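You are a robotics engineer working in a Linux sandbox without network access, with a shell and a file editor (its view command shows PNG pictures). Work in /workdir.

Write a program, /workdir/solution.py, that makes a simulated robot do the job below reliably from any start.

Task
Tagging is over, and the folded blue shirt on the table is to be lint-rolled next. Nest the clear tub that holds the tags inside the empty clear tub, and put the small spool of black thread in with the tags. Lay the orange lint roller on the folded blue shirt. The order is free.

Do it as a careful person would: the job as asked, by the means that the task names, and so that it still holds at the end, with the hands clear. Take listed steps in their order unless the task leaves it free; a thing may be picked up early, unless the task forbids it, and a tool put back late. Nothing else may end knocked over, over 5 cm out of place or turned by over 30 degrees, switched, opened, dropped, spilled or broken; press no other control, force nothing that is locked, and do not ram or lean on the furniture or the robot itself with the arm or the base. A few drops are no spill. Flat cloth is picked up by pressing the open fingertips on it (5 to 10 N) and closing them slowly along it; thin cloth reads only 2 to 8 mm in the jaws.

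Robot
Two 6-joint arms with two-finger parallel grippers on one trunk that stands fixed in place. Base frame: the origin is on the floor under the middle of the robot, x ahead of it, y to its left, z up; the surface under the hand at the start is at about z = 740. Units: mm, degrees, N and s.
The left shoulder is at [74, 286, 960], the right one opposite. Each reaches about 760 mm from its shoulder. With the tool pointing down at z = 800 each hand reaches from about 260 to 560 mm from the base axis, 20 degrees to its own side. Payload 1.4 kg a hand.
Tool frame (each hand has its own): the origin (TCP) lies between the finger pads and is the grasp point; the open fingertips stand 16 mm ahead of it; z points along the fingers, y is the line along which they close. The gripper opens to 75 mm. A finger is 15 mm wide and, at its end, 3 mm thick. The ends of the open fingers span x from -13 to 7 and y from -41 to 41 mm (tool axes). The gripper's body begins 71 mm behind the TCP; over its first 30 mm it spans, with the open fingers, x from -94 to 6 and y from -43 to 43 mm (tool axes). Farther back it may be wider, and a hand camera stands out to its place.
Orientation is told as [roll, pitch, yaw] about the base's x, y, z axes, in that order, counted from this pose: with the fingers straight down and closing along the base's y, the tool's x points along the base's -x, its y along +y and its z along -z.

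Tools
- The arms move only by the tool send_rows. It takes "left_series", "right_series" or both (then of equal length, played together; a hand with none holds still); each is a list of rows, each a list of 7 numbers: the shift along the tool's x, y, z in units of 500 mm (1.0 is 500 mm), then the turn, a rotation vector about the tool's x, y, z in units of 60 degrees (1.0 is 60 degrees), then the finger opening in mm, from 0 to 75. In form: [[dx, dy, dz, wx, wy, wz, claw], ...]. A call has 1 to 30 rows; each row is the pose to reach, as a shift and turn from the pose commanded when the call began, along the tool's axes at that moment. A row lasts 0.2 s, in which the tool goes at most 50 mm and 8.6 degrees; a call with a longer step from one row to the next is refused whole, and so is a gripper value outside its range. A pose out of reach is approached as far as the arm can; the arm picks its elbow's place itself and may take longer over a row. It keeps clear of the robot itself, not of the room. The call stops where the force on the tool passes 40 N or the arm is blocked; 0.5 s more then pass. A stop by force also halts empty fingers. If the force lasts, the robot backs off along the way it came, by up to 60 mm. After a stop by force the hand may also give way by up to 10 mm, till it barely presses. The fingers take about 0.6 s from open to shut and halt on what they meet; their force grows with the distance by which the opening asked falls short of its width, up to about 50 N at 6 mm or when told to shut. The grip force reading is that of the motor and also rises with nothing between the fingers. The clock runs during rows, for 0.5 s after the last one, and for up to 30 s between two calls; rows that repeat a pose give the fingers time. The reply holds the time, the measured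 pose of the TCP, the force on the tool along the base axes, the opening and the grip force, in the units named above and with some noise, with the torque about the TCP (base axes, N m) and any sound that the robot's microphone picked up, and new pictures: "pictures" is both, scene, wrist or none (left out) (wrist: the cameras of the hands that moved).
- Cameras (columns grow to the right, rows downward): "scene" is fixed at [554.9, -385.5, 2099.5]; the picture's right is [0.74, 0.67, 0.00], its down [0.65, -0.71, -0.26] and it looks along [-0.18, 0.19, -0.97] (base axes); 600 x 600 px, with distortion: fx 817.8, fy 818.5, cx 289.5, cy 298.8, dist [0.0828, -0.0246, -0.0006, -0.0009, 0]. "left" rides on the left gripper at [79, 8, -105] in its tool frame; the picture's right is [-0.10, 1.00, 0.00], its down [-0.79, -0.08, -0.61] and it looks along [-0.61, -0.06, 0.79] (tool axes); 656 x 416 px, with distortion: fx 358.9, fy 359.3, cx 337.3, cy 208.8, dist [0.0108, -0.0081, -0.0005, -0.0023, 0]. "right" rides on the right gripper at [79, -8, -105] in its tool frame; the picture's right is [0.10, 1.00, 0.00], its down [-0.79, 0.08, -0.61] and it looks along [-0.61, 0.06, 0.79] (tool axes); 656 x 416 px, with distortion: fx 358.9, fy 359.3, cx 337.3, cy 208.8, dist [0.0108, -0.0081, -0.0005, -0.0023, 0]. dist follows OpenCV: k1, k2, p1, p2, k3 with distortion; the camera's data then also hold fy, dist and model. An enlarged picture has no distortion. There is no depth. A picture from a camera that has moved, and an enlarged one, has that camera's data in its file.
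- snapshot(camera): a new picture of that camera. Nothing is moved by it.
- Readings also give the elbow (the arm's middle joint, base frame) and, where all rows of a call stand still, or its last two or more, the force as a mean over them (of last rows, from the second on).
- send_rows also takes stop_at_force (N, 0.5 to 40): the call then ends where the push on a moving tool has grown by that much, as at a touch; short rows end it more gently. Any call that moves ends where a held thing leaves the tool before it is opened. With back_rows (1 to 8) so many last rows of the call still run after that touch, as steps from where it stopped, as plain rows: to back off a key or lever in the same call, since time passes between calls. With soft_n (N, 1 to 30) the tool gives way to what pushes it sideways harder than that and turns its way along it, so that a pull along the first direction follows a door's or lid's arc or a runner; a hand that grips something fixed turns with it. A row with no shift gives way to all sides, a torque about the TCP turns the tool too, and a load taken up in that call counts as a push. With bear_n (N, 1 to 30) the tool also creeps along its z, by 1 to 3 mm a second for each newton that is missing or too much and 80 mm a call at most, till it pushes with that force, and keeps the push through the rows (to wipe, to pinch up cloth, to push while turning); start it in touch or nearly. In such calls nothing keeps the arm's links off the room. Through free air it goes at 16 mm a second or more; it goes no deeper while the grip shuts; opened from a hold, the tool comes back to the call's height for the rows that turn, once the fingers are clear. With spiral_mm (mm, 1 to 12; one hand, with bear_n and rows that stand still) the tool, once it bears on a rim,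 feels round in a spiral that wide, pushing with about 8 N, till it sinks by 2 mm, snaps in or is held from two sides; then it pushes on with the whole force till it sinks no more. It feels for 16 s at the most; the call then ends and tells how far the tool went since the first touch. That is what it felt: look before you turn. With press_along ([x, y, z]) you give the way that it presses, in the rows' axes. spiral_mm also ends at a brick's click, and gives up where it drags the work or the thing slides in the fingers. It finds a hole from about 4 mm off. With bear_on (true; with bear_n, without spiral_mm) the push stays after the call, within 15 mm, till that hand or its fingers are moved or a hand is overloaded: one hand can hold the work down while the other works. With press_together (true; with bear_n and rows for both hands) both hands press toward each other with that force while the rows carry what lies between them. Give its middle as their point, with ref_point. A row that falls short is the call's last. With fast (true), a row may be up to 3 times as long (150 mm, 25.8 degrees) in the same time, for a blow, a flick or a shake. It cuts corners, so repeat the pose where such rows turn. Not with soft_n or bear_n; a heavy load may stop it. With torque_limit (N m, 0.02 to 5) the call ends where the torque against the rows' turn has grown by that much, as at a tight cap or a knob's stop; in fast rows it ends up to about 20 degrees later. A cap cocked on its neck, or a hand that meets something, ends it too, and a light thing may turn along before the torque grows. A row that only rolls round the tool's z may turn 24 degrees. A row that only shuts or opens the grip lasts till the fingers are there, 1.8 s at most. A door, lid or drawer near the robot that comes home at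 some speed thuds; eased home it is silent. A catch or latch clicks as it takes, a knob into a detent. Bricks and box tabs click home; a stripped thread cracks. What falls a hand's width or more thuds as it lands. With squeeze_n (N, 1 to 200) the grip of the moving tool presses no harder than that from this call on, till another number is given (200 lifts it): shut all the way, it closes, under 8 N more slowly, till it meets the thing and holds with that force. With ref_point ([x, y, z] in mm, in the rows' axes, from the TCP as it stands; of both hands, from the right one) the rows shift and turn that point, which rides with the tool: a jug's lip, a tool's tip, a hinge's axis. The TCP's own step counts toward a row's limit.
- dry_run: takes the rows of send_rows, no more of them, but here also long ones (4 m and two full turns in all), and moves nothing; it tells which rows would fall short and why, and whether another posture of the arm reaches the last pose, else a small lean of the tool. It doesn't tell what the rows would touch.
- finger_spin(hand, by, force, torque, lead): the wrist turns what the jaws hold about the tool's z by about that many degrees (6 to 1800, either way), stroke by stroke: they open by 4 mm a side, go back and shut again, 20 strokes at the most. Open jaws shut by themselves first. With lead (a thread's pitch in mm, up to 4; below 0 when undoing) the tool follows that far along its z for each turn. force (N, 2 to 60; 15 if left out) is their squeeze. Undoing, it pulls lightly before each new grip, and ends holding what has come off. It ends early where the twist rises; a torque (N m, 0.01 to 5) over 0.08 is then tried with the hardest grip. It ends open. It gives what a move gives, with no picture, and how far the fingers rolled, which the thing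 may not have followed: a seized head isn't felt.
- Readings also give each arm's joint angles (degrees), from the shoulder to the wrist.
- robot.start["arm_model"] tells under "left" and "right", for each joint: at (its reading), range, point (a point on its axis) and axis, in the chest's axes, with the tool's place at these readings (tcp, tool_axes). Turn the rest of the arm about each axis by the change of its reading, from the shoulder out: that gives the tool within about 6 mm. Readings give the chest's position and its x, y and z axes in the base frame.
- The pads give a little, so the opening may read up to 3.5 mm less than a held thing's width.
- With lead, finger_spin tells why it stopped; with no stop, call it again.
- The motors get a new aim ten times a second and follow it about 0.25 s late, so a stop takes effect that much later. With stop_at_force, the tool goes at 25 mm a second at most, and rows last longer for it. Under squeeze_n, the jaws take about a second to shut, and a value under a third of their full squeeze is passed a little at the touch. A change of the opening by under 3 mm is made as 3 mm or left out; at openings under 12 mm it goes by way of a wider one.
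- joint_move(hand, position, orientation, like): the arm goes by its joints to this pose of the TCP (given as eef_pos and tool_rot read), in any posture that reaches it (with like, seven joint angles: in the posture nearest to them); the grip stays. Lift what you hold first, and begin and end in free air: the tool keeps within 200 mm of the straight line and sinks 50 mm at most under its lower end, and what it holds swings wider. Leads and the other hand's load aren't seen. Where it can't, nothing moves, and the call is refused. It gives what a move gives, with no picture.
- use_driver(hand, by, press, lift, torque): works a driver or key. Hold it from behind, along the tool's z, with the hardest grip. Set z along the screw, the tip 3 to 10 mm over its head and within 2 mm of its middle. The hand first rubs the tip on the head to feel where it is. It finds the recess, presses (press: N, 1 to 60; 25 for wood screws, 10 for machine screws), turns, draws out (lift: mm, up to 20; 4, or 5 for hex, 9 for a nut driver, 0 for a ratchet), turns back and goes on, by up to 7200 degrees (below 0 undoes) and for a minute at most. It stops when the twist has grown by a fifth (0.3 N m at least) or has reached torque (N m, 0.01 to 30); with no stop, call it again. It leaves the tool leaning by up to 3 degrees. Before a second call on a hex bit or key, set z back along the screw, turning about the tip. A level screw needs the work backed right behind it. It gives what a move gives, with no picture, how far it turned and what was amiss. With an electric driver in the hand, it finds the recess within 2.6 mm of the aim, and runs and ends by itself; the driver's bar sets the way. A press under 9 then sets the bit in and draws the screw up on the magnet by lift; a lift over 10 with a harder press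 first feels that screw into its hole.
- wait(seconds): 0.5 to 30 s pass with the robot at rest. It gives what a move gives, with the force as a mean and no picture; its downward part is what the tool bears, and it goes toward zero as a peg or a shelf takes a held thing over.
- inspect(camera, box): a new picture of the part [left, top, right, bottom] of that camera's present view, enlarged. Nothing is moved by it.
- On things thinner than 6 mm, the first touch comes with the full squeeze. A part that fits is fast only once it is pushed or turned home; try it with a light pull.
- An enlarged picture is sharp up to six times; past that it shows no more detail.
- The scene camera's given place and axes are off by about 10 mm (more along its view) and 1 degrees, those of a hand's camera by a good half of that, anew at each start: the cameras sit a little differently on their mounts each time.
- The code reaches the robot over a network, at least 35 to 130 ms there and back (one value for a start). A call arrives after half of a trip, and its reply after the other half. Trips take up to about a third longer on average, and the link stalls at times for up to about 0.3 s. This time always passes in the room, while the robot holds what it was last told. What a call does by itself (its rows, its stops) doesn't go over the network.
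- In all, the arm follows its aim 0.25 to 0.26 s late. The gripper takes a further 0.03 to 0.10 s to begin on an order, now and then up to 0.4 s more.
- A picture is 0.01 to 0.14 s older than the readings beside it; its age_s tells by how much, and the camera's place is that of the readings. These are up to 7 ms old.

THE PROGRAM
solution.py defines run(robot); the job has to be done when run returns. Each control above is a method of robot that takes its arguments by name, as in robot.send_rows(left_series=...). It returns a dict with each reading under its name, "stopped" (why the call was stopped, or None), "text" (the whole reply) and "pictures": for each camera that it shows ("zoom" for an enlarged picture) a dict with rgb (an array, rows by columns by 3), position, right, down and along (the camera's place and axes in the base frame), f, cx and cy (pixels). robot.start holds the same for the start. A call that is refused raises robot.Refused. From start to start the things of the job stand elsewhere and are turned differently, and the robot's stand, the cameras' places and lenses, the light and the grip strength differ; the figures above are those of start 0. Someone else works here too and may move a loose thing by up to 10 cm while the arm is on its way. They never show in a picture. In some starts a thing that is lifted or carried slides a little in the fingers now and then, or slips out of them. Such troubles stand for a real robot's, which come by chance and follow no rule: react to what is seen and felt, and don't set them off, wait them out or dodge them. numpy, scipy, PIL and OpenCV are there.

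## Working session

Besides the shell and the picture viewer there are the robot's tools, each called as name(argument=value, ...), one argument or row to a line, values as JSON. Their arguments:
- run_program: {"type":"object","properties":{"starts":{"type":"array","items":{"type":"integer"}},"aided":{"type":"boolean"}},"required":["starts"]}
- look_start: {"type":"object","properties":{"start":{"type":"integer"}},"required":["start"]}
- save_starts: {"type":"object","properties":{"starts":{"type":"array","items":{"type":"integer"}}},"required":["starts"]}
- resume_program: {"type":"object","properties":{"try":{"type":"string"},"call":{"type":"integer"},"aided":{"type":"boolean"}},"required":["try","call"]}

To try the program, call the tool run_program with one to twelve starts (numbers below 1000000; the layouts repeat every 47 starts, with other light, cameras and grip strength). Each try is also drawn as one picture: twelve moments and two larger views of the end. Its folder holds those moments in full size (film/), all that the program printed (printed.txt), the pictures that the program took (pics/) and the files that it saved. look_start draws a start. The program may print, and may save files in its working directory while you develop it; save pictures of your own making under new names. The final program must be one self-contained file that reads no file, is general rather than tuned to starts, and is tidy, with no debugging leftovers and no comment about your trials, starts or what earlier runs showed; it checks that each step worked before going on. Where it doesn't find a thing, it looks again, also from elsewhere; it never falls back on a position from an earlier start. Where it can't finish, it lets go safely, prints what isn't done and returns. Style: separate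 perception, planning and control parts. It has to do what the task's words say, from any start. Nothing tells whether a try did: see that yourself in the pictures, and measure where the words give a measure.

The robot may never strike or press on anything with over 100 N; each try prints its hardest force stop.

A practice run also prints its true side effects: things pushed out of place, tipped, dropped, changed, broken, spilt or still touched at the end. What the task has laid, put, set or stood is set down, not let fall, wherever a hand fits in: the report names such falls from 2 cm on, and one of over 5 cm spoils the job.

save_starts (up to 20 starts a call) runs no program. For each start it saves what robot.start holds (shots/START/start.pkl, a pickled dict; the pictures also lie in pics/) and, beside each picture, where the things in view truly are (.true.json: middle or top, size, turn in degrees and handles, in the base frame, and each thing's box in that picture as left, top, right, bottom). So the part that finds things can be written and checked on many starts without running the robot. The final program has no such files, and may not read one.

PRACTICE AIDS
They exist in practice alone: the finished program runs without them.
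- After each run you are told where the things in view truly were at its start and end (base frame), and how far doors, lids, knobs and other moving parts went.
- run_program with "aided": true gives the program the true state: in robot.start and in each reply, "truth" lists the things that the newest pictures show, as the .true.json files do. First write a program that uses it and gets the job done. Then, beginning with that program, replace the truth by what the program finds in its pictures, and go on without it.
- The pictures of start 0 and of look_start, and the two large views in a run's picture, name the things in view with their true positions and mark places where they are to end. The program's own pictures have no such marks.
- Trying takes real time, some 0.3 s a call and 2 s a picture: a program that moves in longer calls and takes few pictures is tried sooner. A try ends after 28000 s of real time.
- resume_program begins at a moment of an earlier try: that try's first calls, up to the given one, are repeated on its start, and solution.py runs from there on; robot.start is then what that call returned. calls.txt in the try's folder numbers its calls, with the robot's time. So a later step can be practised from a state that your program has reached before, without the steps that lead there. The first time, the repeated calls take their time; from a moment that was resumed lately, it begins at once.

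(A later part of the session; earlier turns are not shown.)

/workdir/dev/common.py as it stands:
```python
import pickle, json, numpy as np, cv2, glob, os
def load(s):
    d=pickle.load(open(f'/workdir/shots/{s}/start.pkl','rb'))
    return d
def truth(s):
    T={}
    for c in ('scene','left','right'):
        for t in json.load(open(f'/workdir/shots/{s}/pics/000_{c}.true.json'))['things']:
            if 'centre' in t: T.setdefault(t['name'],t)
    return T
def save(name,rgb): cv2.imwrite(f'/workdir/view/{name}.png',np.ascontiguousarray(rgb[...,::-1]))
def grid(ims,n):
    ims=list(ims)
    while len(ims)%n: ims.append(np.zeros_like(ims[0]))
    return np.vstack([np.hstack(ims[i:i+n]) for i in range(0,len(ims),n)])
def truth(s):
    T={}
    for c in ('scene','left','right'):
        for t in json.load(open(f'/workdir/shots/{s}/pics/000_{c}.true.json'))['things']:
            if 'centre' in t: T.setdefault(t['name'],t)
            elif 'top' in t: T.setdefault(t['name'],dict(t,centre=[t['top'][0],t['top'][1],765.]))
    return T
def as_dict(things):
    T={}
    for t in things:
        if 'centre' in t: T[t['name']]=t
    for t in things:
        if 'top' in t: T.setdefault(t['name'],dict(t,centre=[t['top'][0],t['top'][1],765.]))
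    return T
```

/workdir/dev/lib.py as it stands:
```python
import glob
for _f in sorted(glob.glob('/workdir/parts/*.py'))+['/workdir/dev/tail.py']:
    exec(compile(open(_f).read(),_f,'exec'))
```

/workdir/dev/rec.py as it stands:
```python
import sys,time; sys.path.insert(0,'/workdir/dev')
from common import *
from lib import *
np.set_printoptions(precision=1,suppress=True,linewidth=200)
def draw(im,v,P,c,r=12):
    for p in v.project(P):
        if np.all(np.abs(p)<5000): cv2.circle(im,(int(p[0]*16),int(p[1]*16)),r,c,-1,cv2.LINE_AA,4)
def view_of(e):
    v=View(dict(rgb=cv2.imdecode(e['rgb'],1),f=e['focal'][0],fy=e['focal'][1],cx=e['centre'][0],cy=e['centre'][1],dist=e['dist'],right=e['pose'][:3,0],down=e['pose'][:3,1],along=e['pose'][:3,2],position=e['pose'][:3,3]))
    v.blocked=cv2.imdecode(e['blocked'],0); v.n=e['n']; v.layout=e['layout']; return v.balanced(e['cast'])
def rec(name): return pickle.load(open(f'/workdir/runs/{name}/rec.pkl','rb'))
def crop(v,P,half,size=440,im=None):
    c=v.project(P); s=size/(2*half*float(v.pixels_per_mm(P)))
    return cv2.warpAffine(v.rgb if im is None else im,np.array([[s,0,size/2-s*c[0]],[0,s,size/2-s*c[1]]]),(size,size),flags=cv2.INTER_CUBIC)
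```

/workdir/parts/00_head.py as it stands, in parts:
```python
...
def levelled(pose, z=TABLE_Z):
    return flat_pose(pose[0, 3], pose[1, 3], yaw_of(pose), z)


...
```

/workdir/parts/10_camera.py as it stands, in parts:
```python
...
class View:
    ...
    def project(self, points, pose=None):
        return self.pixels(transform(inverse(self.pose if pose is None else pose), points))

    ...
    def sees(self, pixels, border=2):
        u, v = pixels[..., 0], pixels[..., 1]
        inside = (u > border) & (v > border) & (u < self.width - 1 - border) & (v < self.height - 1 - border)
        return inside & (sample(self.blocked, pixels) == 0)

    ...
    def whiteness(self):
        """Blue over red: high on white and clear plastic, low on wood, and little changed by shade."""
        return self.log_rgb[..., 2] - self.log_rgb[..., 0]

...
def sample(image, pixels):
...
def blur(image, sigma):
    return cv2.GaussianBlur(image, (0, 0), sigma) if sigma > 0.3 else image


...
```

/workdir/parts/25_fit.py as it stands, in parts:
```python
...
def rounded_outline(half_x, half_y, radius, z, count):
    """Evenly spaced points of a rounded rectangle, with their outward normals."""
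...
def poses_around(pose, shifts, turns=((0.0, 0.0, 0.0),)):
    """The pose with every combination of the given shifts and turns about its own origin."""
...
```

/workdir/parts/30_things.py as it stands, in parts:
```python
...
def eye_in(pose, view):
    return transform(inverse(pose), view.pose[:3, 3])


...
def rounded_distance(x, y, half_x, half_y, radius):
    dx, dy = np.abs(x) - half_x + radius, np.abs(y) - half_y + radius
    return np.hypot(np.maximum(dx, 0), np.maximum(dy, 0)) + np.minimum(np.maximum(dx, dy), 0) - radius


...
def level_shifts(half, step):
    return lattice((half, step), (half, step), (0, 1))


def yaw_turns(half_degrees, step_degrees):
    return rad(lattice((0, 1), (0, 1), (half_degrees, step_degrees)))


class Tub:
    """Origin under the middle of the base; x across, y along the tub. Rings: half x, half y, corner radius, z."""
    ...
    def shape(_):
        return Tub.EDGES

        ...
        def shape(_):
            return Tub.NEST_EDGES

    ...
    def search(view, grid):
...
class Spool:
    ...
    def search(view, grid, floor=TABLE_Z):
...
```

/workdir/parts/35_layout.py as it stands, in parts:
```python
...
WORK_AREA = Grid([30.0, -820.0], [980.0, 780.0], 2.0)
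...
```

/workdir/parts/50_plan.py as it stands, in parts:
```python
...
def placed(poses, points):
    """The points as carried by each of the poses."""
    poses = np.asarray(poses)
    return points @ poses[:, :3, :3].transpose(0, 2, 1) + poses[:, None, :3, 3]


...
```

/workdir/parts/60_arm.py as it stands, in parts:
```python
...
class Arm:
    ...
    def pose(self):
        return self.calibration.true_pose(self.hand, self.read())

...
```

```bash
cd /workdir && cat > dev/t20.py <<'E'
from rec import *
ims=[]
for name,ns in (('008_start0',(54,84,138)),('008_start7',None)):
    st,calls,LOG=rec(name)
    print(name,[(e['n'],e['kind']) for e in LOG])
    if ns:
        for e in LOG:
            if e['n'] in ns and e['kind']=='look': ims.append(view_of(e).rgb)
save('a',grid(ims,2))
E
cd dev && python3 t20.py; grep -n -E "confirm empty|held" ../runs/008_start7/printed.txt
```

```text
008_start0 [(11, 'look'), (11, 'look'), (11, 'layout'), (14, 'look'), (16, 'look'), (22, 'look'), (24, 'look'), (39, 'layout'), (42, 'look'), (44, 'look'), (52, 'look'), (54, 'look'), (71, 'layout'), (74, 'look'), (76, 'look'), (82, 'look'), (84, 'look'), (111, 'look'), (113, 'look'), (115, 'look'), (117, 'look'), (119, 'look'), (121, 'look'), (124, 'look'), (125, 'layout'), (128, 'look'), (130, 'look'), (136, 'look'), (138, 'look'), (154, 'layout'), (157, 'look'), (159, 'look'), (165, 'look'), (181, 'layout')]
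008_start7 [(11, 'look'), (11, 'look'), (11, 'layout'), (14, 'look'), (16, 'look'), (24, 'look'), (26, 'look'), (43, 'layout'), (46, 'look'), (48, 'look'), (56, 'look'), (58, 'look'), (76, 'layout'), (79, 'look'), (81, 'look'), (87, 'look'), (89, 'look'), (117, 'look'), (119, 'look'), (121, 'look'), (123, 'look'), (124, 'layout'), (127, 'look'), (129, 'look'), (136, 'look'), (138, 'look'), (165, 'look'), (167, 'look'), (169, 'look'), (171, 'look'), (172, 'layout'), (175, 'look'), (177, 'look'), (185, 'look'), (214, 'look'), (216, 'look'), (218, 'look'), (220, 'look'), (221, 'layout'), (224, 'look'), (226, 'look'), (233, 'look'), (235, 'look'), (263, 'look'), (265, 'look'), (267, 'look'), (269, 'look'), (270, 'layout'), (273, 'look'), (275, 'look'), (283, 'look'), (285, 'look'), (311, 'look'), (313, 'look'), (315, 'look'), (317, 'look'), (318, 'layout'), (321, 'look'), (323, 'look'), (330, 'look'), (332, 'look'), (360, 'look'), (362, 'look'), (364, 'look'), (366, 'look'), (367, 'layout')]
44:@56 held [-4.9 -0.5 -2.0] [-1.1 -0.3 -0.4] 0.80 0.44
47:@58 held [0.2 0.0 -0.2] [-0.2 -0.0 0.0] 0.86 0.44
48:@58 confirm empty tub [3.2 -6.7 0.0] 0.21 0.29 0.52
70:@87 held [-0.2 1.1 1.6] [1.7 0.9 -0.0] 0.84 0.40
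73:@89 held [-1.1 0.7 -3.3] [1.4 0.8 -0.4] 0.87 0.41
74:@89 confirm empty tub [0.1 -0.0 0.0] 0.16 0.59 0.52
102:@136 held [-2.7 2.2 1.4] [-4.4 -0.6 -0.4] 0.90 0.44
105:@138 held [3.7 -0.3 -3.9] [-3.0 -0.4 0.2] 0.94 0.44
106:@138 confirm empty tub [6.9 -8.5 0.0] 0.09 0.22 0.51
166:@233 held [3.1 -0.3 -2.6] [-3.9 -1.5 0.6] 0.87 0.45
169:@235 held [-7.1 2.4 3.8] [-2.8 1.1 -0.8] 0.95 0.43
170:@235 confirm empty tub [4.9 -16.1 0.0] 0.39 0.25 0.53
200:@283 held [0.6 2.0 -1.4] [-3.3 -1.7 0.7] 0.79 0.43
203:@285 held [-3.5 -0.3 0.4] [-4.7 1.1 -0.7] 0.98 0.44
204:@285 confirm empty tub [2.5 -17.1 0.0] 1.58 0.23 0.52
231:@330 held [-0.1 0.6 0.9] [-2.5 -0.5 0.1] 0.87 0.43
234:@332 held [-1.2 -0.0 0.6] [-0.3 0.3 -0.2] 0.87 0.43
235:@332 confirm empty tub [9.1 -11.6 0.0] 0.19 0.25 0.51
```

View /workdir/view/a.png

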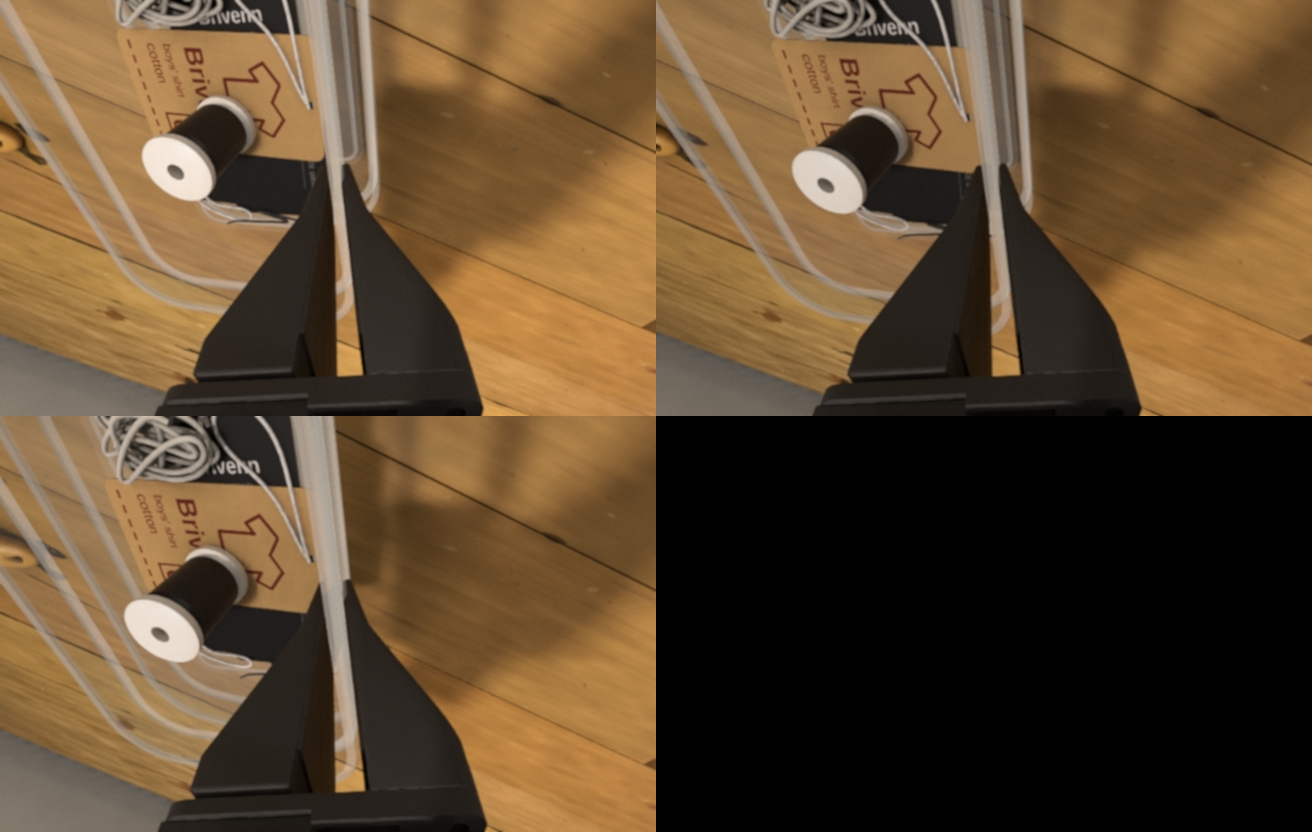

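```bash
cd /workdir
cat > dev/t21.py <<'E'
from rec import *
def bands(view,pose,rises,pts,soft):
    eye=eye_in(pose,view); T=0
    for rise in rises:
        for o,i in ((Tub.FLANGE_OUT,Tub.FLANGE_IN),(Tub.LEDGE_OUT,Tub.LEDGE_IN)):
            z=rise+(o[3]+i[3])/2
            q=eye+(pts-eye)*((z-eye[2])/(pts[...,2:]-eye[2]))
            T=T+np.tanh(rounded_distance(q[...,0],q[...,1],*i[:3])/soft)-np.tanh(rounded_distance(q[...,0],q[...,1],*o[:3])/soft)
    return T/2
def match(view,pose,rises,span=12):
    p,n=rounded_outline(*Tub.FLANGE_OUT,60); off=np.arange(-22,16.1,1.0)
    pts=p[:,None]+off[:,None]*n[:,None]
    T=bands(view,pose,rises,pts,1.3); T=1-0.65**T
    img=blur(view.whiteness(),0.7)
    def norm(A):
        A=A-A.mean(-1,keepdims=True); return A/np.sqrt((A*A).sum(-1,keepdims=True)+1e-6)
    Tn=norm(T)
    for sh,tu in ((level_shifts(span,2),yaw_turns(3,1.5)),(level_shifts(2,.5),yaw_turns(1,.5))):
        P=poses_around(pose,sh,tu)
        px=view.project(placed(P,pts.reshape(-1,3))).reshape(len(P),*pts.shape[:2],2)
        I=sample(img,px); vis=view.sees(px[:,:,0])&view.sees(px[:,:,-1])
        sc=((norm(I)*Tn).sum(-1)*vis).sum(-1)/np.maximum(vis.sum(-1),15)
        k=np.argmax(sc); pose=P[k]
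    return pose,sc[k],I[k],T
if __name__=='__main__':
  ims=[]
  for name in ('008_start0','008_start7'):
    st,calls,LOG=rec(name)
    for e in LOG:
        if e['kind']!='layout': continue
        v=view_of(e); seen=[]
        for f in sorted(Tub.search(v,WORK_AREA),key=lambda f:-f.share)[:3]:
            t=time.time(); a=match(v,levelled(f.pose),(0,)); b=match(v,levelled(f.pose),(0,16))
            print(name,e['n'],f.pose[:3,3],'share %.2f single %.2f nest %.2f'%(f.share,a[1],b[1]),a[0][:2,3],b[0][:2,3],'%.1f'%(time.time()-t))
            if e['n'] in (11,154,172) and f.share>.4:
                ims.append(np.hstack([np.clip((a[2]+.9)*300,0,255),a[3]*400,np.clip((b[2]+.9)*300,0,255),b[3]*400]).astype(np.uint8))
  im=cv2.resize(grid(ims,2),None,fx=4,fy=4,interpolation=0); save('a',np.dstack([im]*3))
E
cd dev && python3 t21.py
```

```text
008_start0 11 [ 382.8 -117.   740.7] share 0.87 single 0.79 nest 0.71 [ 382.8 -116.5] [ 383.3 -118. ] 0.5
008_start0 11 [426.4 158.8 737. ] share 0.70 single 0.81 nest 0.69 [426.4 157.8] [425.9 157.8] 0.4
008_start0 11 [ 322.9 -114.6  735.8] share 0.32 single 0.37 nest 0.38 [ 334.9 -116.6] [ 336.9 -117.1] 0.3
008_start0 39 [ 382.8 -117.   740.8] share 0.86 single 0.79 nest 0.71 [ 382.8 -116.5] [ 383.3 -118. ] 0.5
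008_start0 39 [426.4 158.7 737.3] share 0.69 single 0.81 nest 0.69 [426.4 158.2] [425.9 157.7] 0.4
008_start0 39 [ 323.2 -115.4  739.8] share 0.32 single 0.39 nest 0.38 [ 337.2 -115.4] [ 337.2 -117.9] 0.4
008_start0 71 [ 382.7 -113.7  740.7] share 0.87 single 0.79 nest 0.70 [ 382.7 -113.2] [ 383.2 -114.7] 0.6
008_start0 71 [426.4 158.7 737.2] share 0.71 single 0.81 nest 0.69 [426.4 158.2] [425.9 157.7] 0.4
008_start0 71 [ 323.3 -111.5  738.8] share 0.32 single 0.36 nest 0.37 [ 334.8 -112. ] [ 337.3 -112.5] 0.4
008_start0 125 [426.8 160.7 731.2] share 0.49 single 0.59 nest 0.69 [427.8 157.2] [426.8 157.7] 0.5
008_start0 125 [ 402.2 -567.1  759.7] share 0.15 single 0.39 nest 0.40 [ 399.7 -570.6] [ 403.7 -568.1] 0.4
008_start0 125 [ 209.3 -554.2  745.7] share 0.13 single 0.16 nest 0.21 [ 204.8 -540.2] [ 205.8 -540.2] 0.4
008_start0 154 [429.7 153.2 737.3] share 0.49 single 0.58 nest 0.72 [429.7 152.2] [429.2 152.7] 0.6
008_start0 154 [190.5 376.8 712.5] share 0.19 single 0.31 nest 0.30 [196.  363.3] [196.5 366.3] 0.4
008_start0 154 [ 400.9 -567.9  750.6] share 0.13 single 0.39 nest 0.40 [ 402.4 -569.4] [ 402.9 -568.4] 0.4
008_start0 181 [429.7 153.1 737.5] share 0.49 single 0.58 nest 0.72 [429.7 152.6] [429.2 152.6] 0.5
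008_start0 181 [ 362.6 -498.4  744.3] share 0.15 single 0.36 nest 0.36 [ 362.1 -501.9] [ 363.1 -503.4] 0.3
008_start0 181 [ 402.2 -566.9  754.3] share 0.15 single 0.31 nest 0.31 [ 400.7 -567.9] [ 402.2 -566.9] 0.4
008_start7 11 [419.1  91.  741.6] share 0.86 single 0.82 nest 0.74 [419.1  91.5] [418.6  90. ] 0.6
008_start7 11 [ 433.6 -121.8  738.4] share 0.81 single 0.81 nest 0.78 [ 433.6 -122.3] [ 433.6 -123.3] 0.4
008_start7 11 [ 373.3 -102.3  738.5] share 0.26 single 0.34 nest 0.35 [ 378.8 -104.8] [ 379.8 -107.3] 0.4
008_start7 43 [419.1  91.  741.7] share 0.85 single 0.82 nest 0.74 [419.1  91.5] [418.6  90. ] 0.6
008_start7 43 [ 433.6 -121.8  738.4] share 0.80 single 0.81 nest 0.77 [ 433.6 -122.3] [ 433.6 -123.3] 0.4
008_start7 43 [ 375.6 -103.   738.7] share 0.27 single 0.33 nest 0.33 [ 381.6 -105. ] [ 380.1 -107.5] 0.4
008_start7 76 [419.2  91.  741.7] share 0.87 single 0.82 nest 0.74 [419.2  91.5] [418.7  90. ] 0.7
008_start7 76 [ 426.7 -121.2  738.1] share 0.80 single 0.81 nest 0.77 [ 426.7 -121.7] [ 426.7 -122.7] 0.4
008_start7 76 [ 368.6 -103.3  738. ] share 0.25 single 0.33 nest 0.34 [ 373.1 -107.3] [ 366.1 -103.8] 0.4
008_start7 124 [418.3  90.2 743.6] share 0.47 single 0.67 nest 0.70 [418.8  92.7] [418.8  90.7] 0.5
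008_start7 124 [ 677.8 -719.1  743.4] share 0.20 single 0.23 nest 0.29 [ 686.3 -726.6] [ 682.3 -723.6] 0.4
008_start7 124 [390.  144.1 744.1] share 0.18 single 0.33 nest 0.34 [396.5 133.6] [396.  132.6] 0.4
008_start7 172 [417.3  91.1 742.6] share 0.47 single 0.67 nest 0.71 [417.3  93.1] [417.3  91.6] 0.5
008_start7 172 [389.9 144.7 748.9] share 0.21 single 0.33 nest 0.34 [395.9 133.7] [394.4 135.7] 0.5
008_start7 172 [ 677.6 -718.9  744.6] share 0.19 single 0.25 nest 0.30 [ 679.6 -723.9] [ 679.1 -723.9] 0.5
008_start7 221 [417.3  91.2 742.5] share 0.47 single 0.67 nest 0.71 [417.3  93.2] [417.3  91.7] 0.5
008_start7 221 [389.9 145.  747.8] share 0.21 single 0.33 nest 0.35 [394.9 136. ] [393.9 136. ] 0.4
008_start7 221 [ 677.3 -718.2  747.2] share 0.19 single 0.23 nest 0.29 [ 683.8 -726.2] [ 679.8 -721.7] 0.4
008_start7 270 [416.1  90.3 743.7] share 0.55 single 0.68 nest 0.71 [415.1  92.3] [414.6  90.8] 0.6
008_start7 270 [387.3 143.7 751.1] share 0.23 single 0.33 nest 0.34 [394.3 133.7] [393.3 133.2] 0.3
008_start7 270 [ 677.3 -718.3  746.8] share 0.19 single 0.25 nest 0.28 [ 680.3 -724.8] [ 680.8 -720.8] 0.3
008_start7 318 [418.2  88.  743.7] share 0.52 single 0.68 nest 0.71 [417.2  90. ] [417.2  88.5] 0.5
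008_start7 318 [390.7 144.4 750.1] share 0.23 single 0.34 nest 0.34 [394.7 135.4] [393.7 135.4] 0.4
008_start7 318 [ 677.3 -718.1  747.3] share 0.19 single 0.24 nest 0.30 [ 679.3 -724.1] [ 679.3 -724.1] 0.4
008_start7 367 [411.6  87.3 743.7] share 0.57 single 0.69 nest 0.71 [411.1  89.3] [410.6  87.8] 0.4
008_start7 367 [383.4 143.3 752. ] share 0.24 single 0.34 nest 0.35 [385.4 140.8] [384.4 140.3] 0.4
008_start7 367 [ 677.3 -718.3  747. ] share 0.19 single 0.23 nest 0.29 [ 678.3 -725.8] [ 677.8 -725.8] 0.4
```

View /workdir/view/a.png

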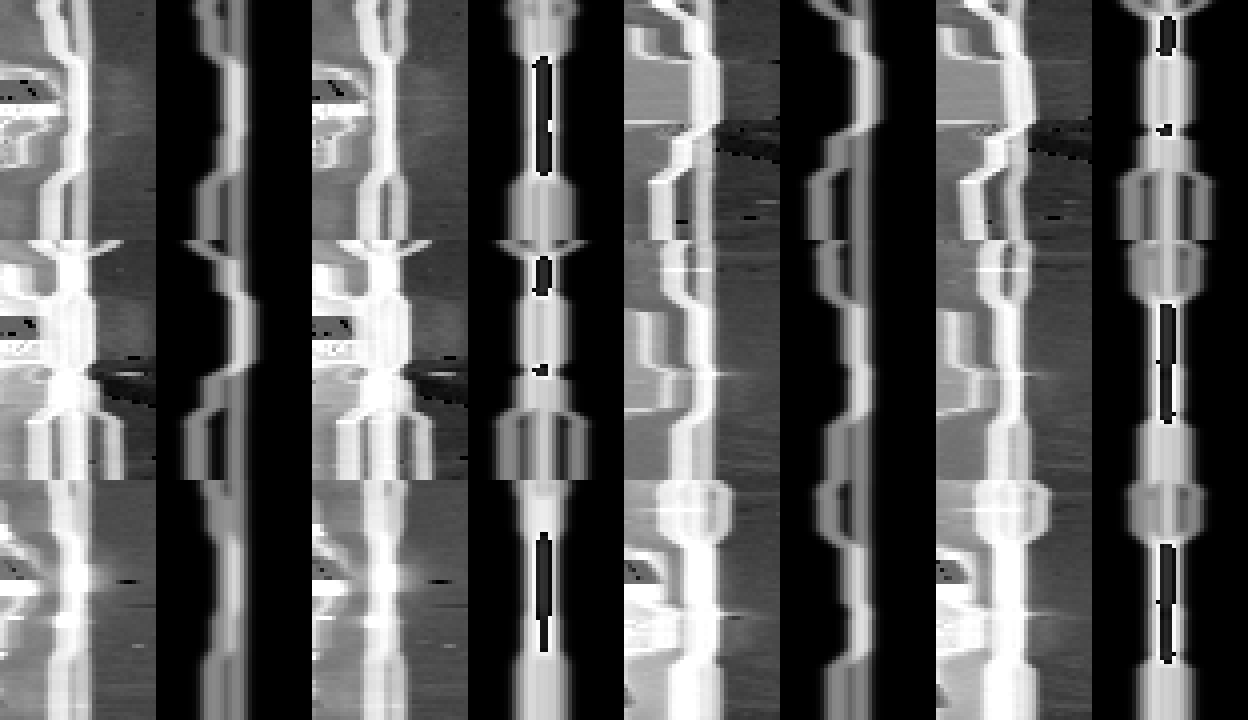

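```bash
cd /workdir && cat > dev/t21.py <<'E'
from rec import *
def through(eye,pts,ring,rise=0):
    q=eye+(pts-eye)*((ring[3]+rise-eye[2])/(pts[...,2:]-eye[2]))
    return rounded_distance(q[...,0],q[...,1],*ring[:3])
def match(view,pose,rises,span=12,w=.3,soft=1.3,k=.65):
    p,n=rounded_outline(*Tub.FLANGE_OUT,60); off=np.arange(-22,16.1,1.0)
    pts=p[:,None]+off[:,None]*n[:,None]; eye=eye_in(pose,view)
    ins=lambda ring,rise: .5-.5*np.tanh(through(eye,pts,ring,rise)/soft)
    T=0
    for r in rises:
        T=T+ins(Tub.FLANGE_OUT,r)-ins(Tub.FLANGE_IN,r)+ins(Tub.LEDGE_OUT,r)-ins(Tub.LEDGE_IN,r)+w*np.maximum.reduce([ins(Tub.FLANGE_IN,r),ins(Tub.LEDGE_IN,r),ins(Tub.BASE,r)])
    T=1-k**T
    M=(np.minimum(through(eye,pts,Tub.BASE,2),through(eye,pts,Tub.BASE,24))>1).astype(float)
    img=blur(view.whiteness(),0.7)
    def norm(A):
        A=(A-(A*M).sum(-1,keepdims=True)/np.maximum(M.sum(-1,keepdims=True),1))*M; return A/np.sqrt((A*A).sum(-1,keepdims=True)+1e-3)
    Tn=norm(T)
    for sh,tu in ((level_shifts(span,2),yaw_turns(3,1.5)),(level_shifts(2,.5),yaw_turns(1,.5))):
        P=poses_around(pose,sh,tu)
        px=view.project(placed(P,pts.reshape(-1,3))).reshape(len(P),*pts.shape[:2],2)
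        I=sample(img,px); vis=view.sees(px[:,:,0])&view.sees(px[:,:,-1])
        sc=((norm(I)*Tn).sum(-1)*vis).sum(-1)/np.maximum(vis.sum(-1),15)
        j=np.argmax(sc); pose=P[j]
    return pose,sc[j],I[j]*M-(1-M),T*M
if __name__=='__main__':
  V=[]
  for name in ('008_start0','008_start7'):
    st,calls,LOG=rec(name)
    for e in LOG:
        if e['kind']!='layout' or e['n'] not in (11,125,154,172,367): continue
        v=view_of(e)
        V+=[(name,e['n'],v,f) for f in sorted(Tub.search(v,WORK_AREA),key=lambda f:-f.share)[:2] if f.share>.4]
  for w,soft,k in ((.3,1.3,.65),(.3,.9,.65),(.3,1.3,.5),(.45,1.1,.5),(.2,1.1,.5),(.3,1.1,.8)):
    print(w,soft,k)
    for name,n,v,f in V:
        a=match(v,levelled(f.pose),(0,),6,w,soft,k); b=match(v,levelled(f.pose),(0,16),6,w,soft,k)
        print('  ',name,n,'single %.2f nest %.2f'%(a[1],b[1]),'ratio %.2f'%((1-a[1])/(1-b[1])), 'mass %.2f'%np.median(np.maximum(b[2][:,8:]-b[2][:,-3:].mean(1,keepdims=True),0).max(1)))
E
cd dev && python3 t21.py
```

```text
0.3 1.3 0.65
   008_start0 11 single 0.97 nest 0.92 ratio 0.36 mass 0.59
   008_start0 11 single 0.95 nest 0.87 ratio 0.37 mass 0.62
   008_start0 125 single 0.84 nest 0.92 ratio 2.12 mass 0.69
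   008_start0 154 single 0.86 nest 0.95 ratio 2.84 mass 0.69
   008_start7 11 single 0.99 nest 0.94 ratio 0.18 mass 0.60
   008_start7 11 single 0.99 nest 0.97 ratio 0.51 mass 0.56
   008_start7 172 single 0.92 nest 0.98 ratio 3.90 mass 0.65
   008_start7 367 single 0.93 nest 0.98 ratio 3.16 mass 0.66
0.3 0.9 0.65
   008_start0 11 single 0.98 nest 0.92 ratio 0.30 mass 0.59
   008_start0 11 single 0.96 nest 0.87 ratio 0.32 mass 0.62
   008_start0 125 single 0.84 nest 0.93 ratio 2.19 mass 0.69
   008_start0 154 single 0.86 nest 0.96 ratio 3.30 mass 0.69
   008_start7 11 single 0.99 nest 0.94 ratio 0.15 mass 0.60
   008_start7 11 single 0.98 nest 0.97 ratio 0.54 mass 0.56
   008_start7 172 single 0.91 nest 0.98 ratio 4.26 mass 0.65
   008_start7 367 single 0.92 nest 0.98 ratio 3.57 mass 0.66
0.3 1.3 0.5
   008_start0 11 single 0.97 nest 0.91 ratio 0.33 mass 0.59
   008_start0 11 single 0.95 nest 0.86 ratio 0.36 mass 0.62
   008_start0 125 single 0.85 nest 0.93 ratio 2.24 mass 0.69
   008_start0 154 single 0.87 nest 0.95 ratio 2.91 mass 0.69
   008_start7 11 single 0.99 nest 0.93 ratio 0.17 mass 0.60
   008_start7 11 single 0.99 nest 0.96 ratio 0.37 mass 0.56
   008_start7 172 single 0.94 nest 0.99 ratio 5.48 mass 0.65
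   008_start7 367 single 0.94 nest 0.98 ratio 3.78 mass 0.66
0.45 1.1 0.5
   008_start0 11 single 0.97 nest 0.90 ratio 0.35 mass 0.59
   008_start0 11 single 0.95 nest 0.86 ratio 0.38 mass 0.62
   008_start0 125 single 0.86 nest 0.94 ratio 2.22 mass 0.69
   008_start0 154 single 0.87 nest 0.96 ratio 2.93 mass 0.69
   008_start7 11 single 0.98 nest 0.91 ratio 0.28 mass 0.60
   008_start7 11 single 0.98 nest 0.95 ratio 0.40 mass 0.56
   008_start7 172 single 0.94 nest 0.99 ratio 5.22 mass 0.65
   008_start7 367 single 0.95 nest 0.98 ratio 3.58 mass 0.66
0.2 1.1 0.5
   008_start0 11 single 0.97 nest 0.91 ratio 0.32 mass 0.59
   008_start0 11 single 0.95 nest 0.85 ratio 0.33 mass 0.62
   008_start0 125 single 0.83 nest 0.92 ratio 2.11 mass 0.69
   008_start0 154 single 0.85 nest 0.95 ratio 2.83 mass 0.69
   008_start7 11 single 0.99 nest 0.93 ratio 0.14 mass 0.60
   008_start7 11 single 0.98 nest 0.96 ratio 0.50 mass 0.56
   008_start7 172 single 0.91 nest 0.98 ratio 3.73 mass 0.65
   008_start7 367 single 0.92 nest 0.97 ratio 2.92 mass 0.66
0.3 1.1 0.8
   008_start0 11 single 0.97 nest 0.93 ratio 0.36 mass 0.59
   008_start0 11 single 0.95 nest 0.87 ratio 0.37 mass 0.62
   008_start0 125 single 0.83 nest 0.92 ratio 1.97 mass 0.69
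   008_start0 154 single 0.85 nest 0.95 ratio 2.74 mass 0.69
   008_start7 11 single 0.99 nest 0.94 ratio 0.19 mass 0.60
   008_start7 11 single 0.98 nest 0.97 ratio 0.66 mass 0.56
   008_start7 172 single 0.91 nest 0.97 ratio 2.92 mass 0.65
   008_start7 367 single 0.92 nest 0.97 ratio 2.59 mass 0.66
```

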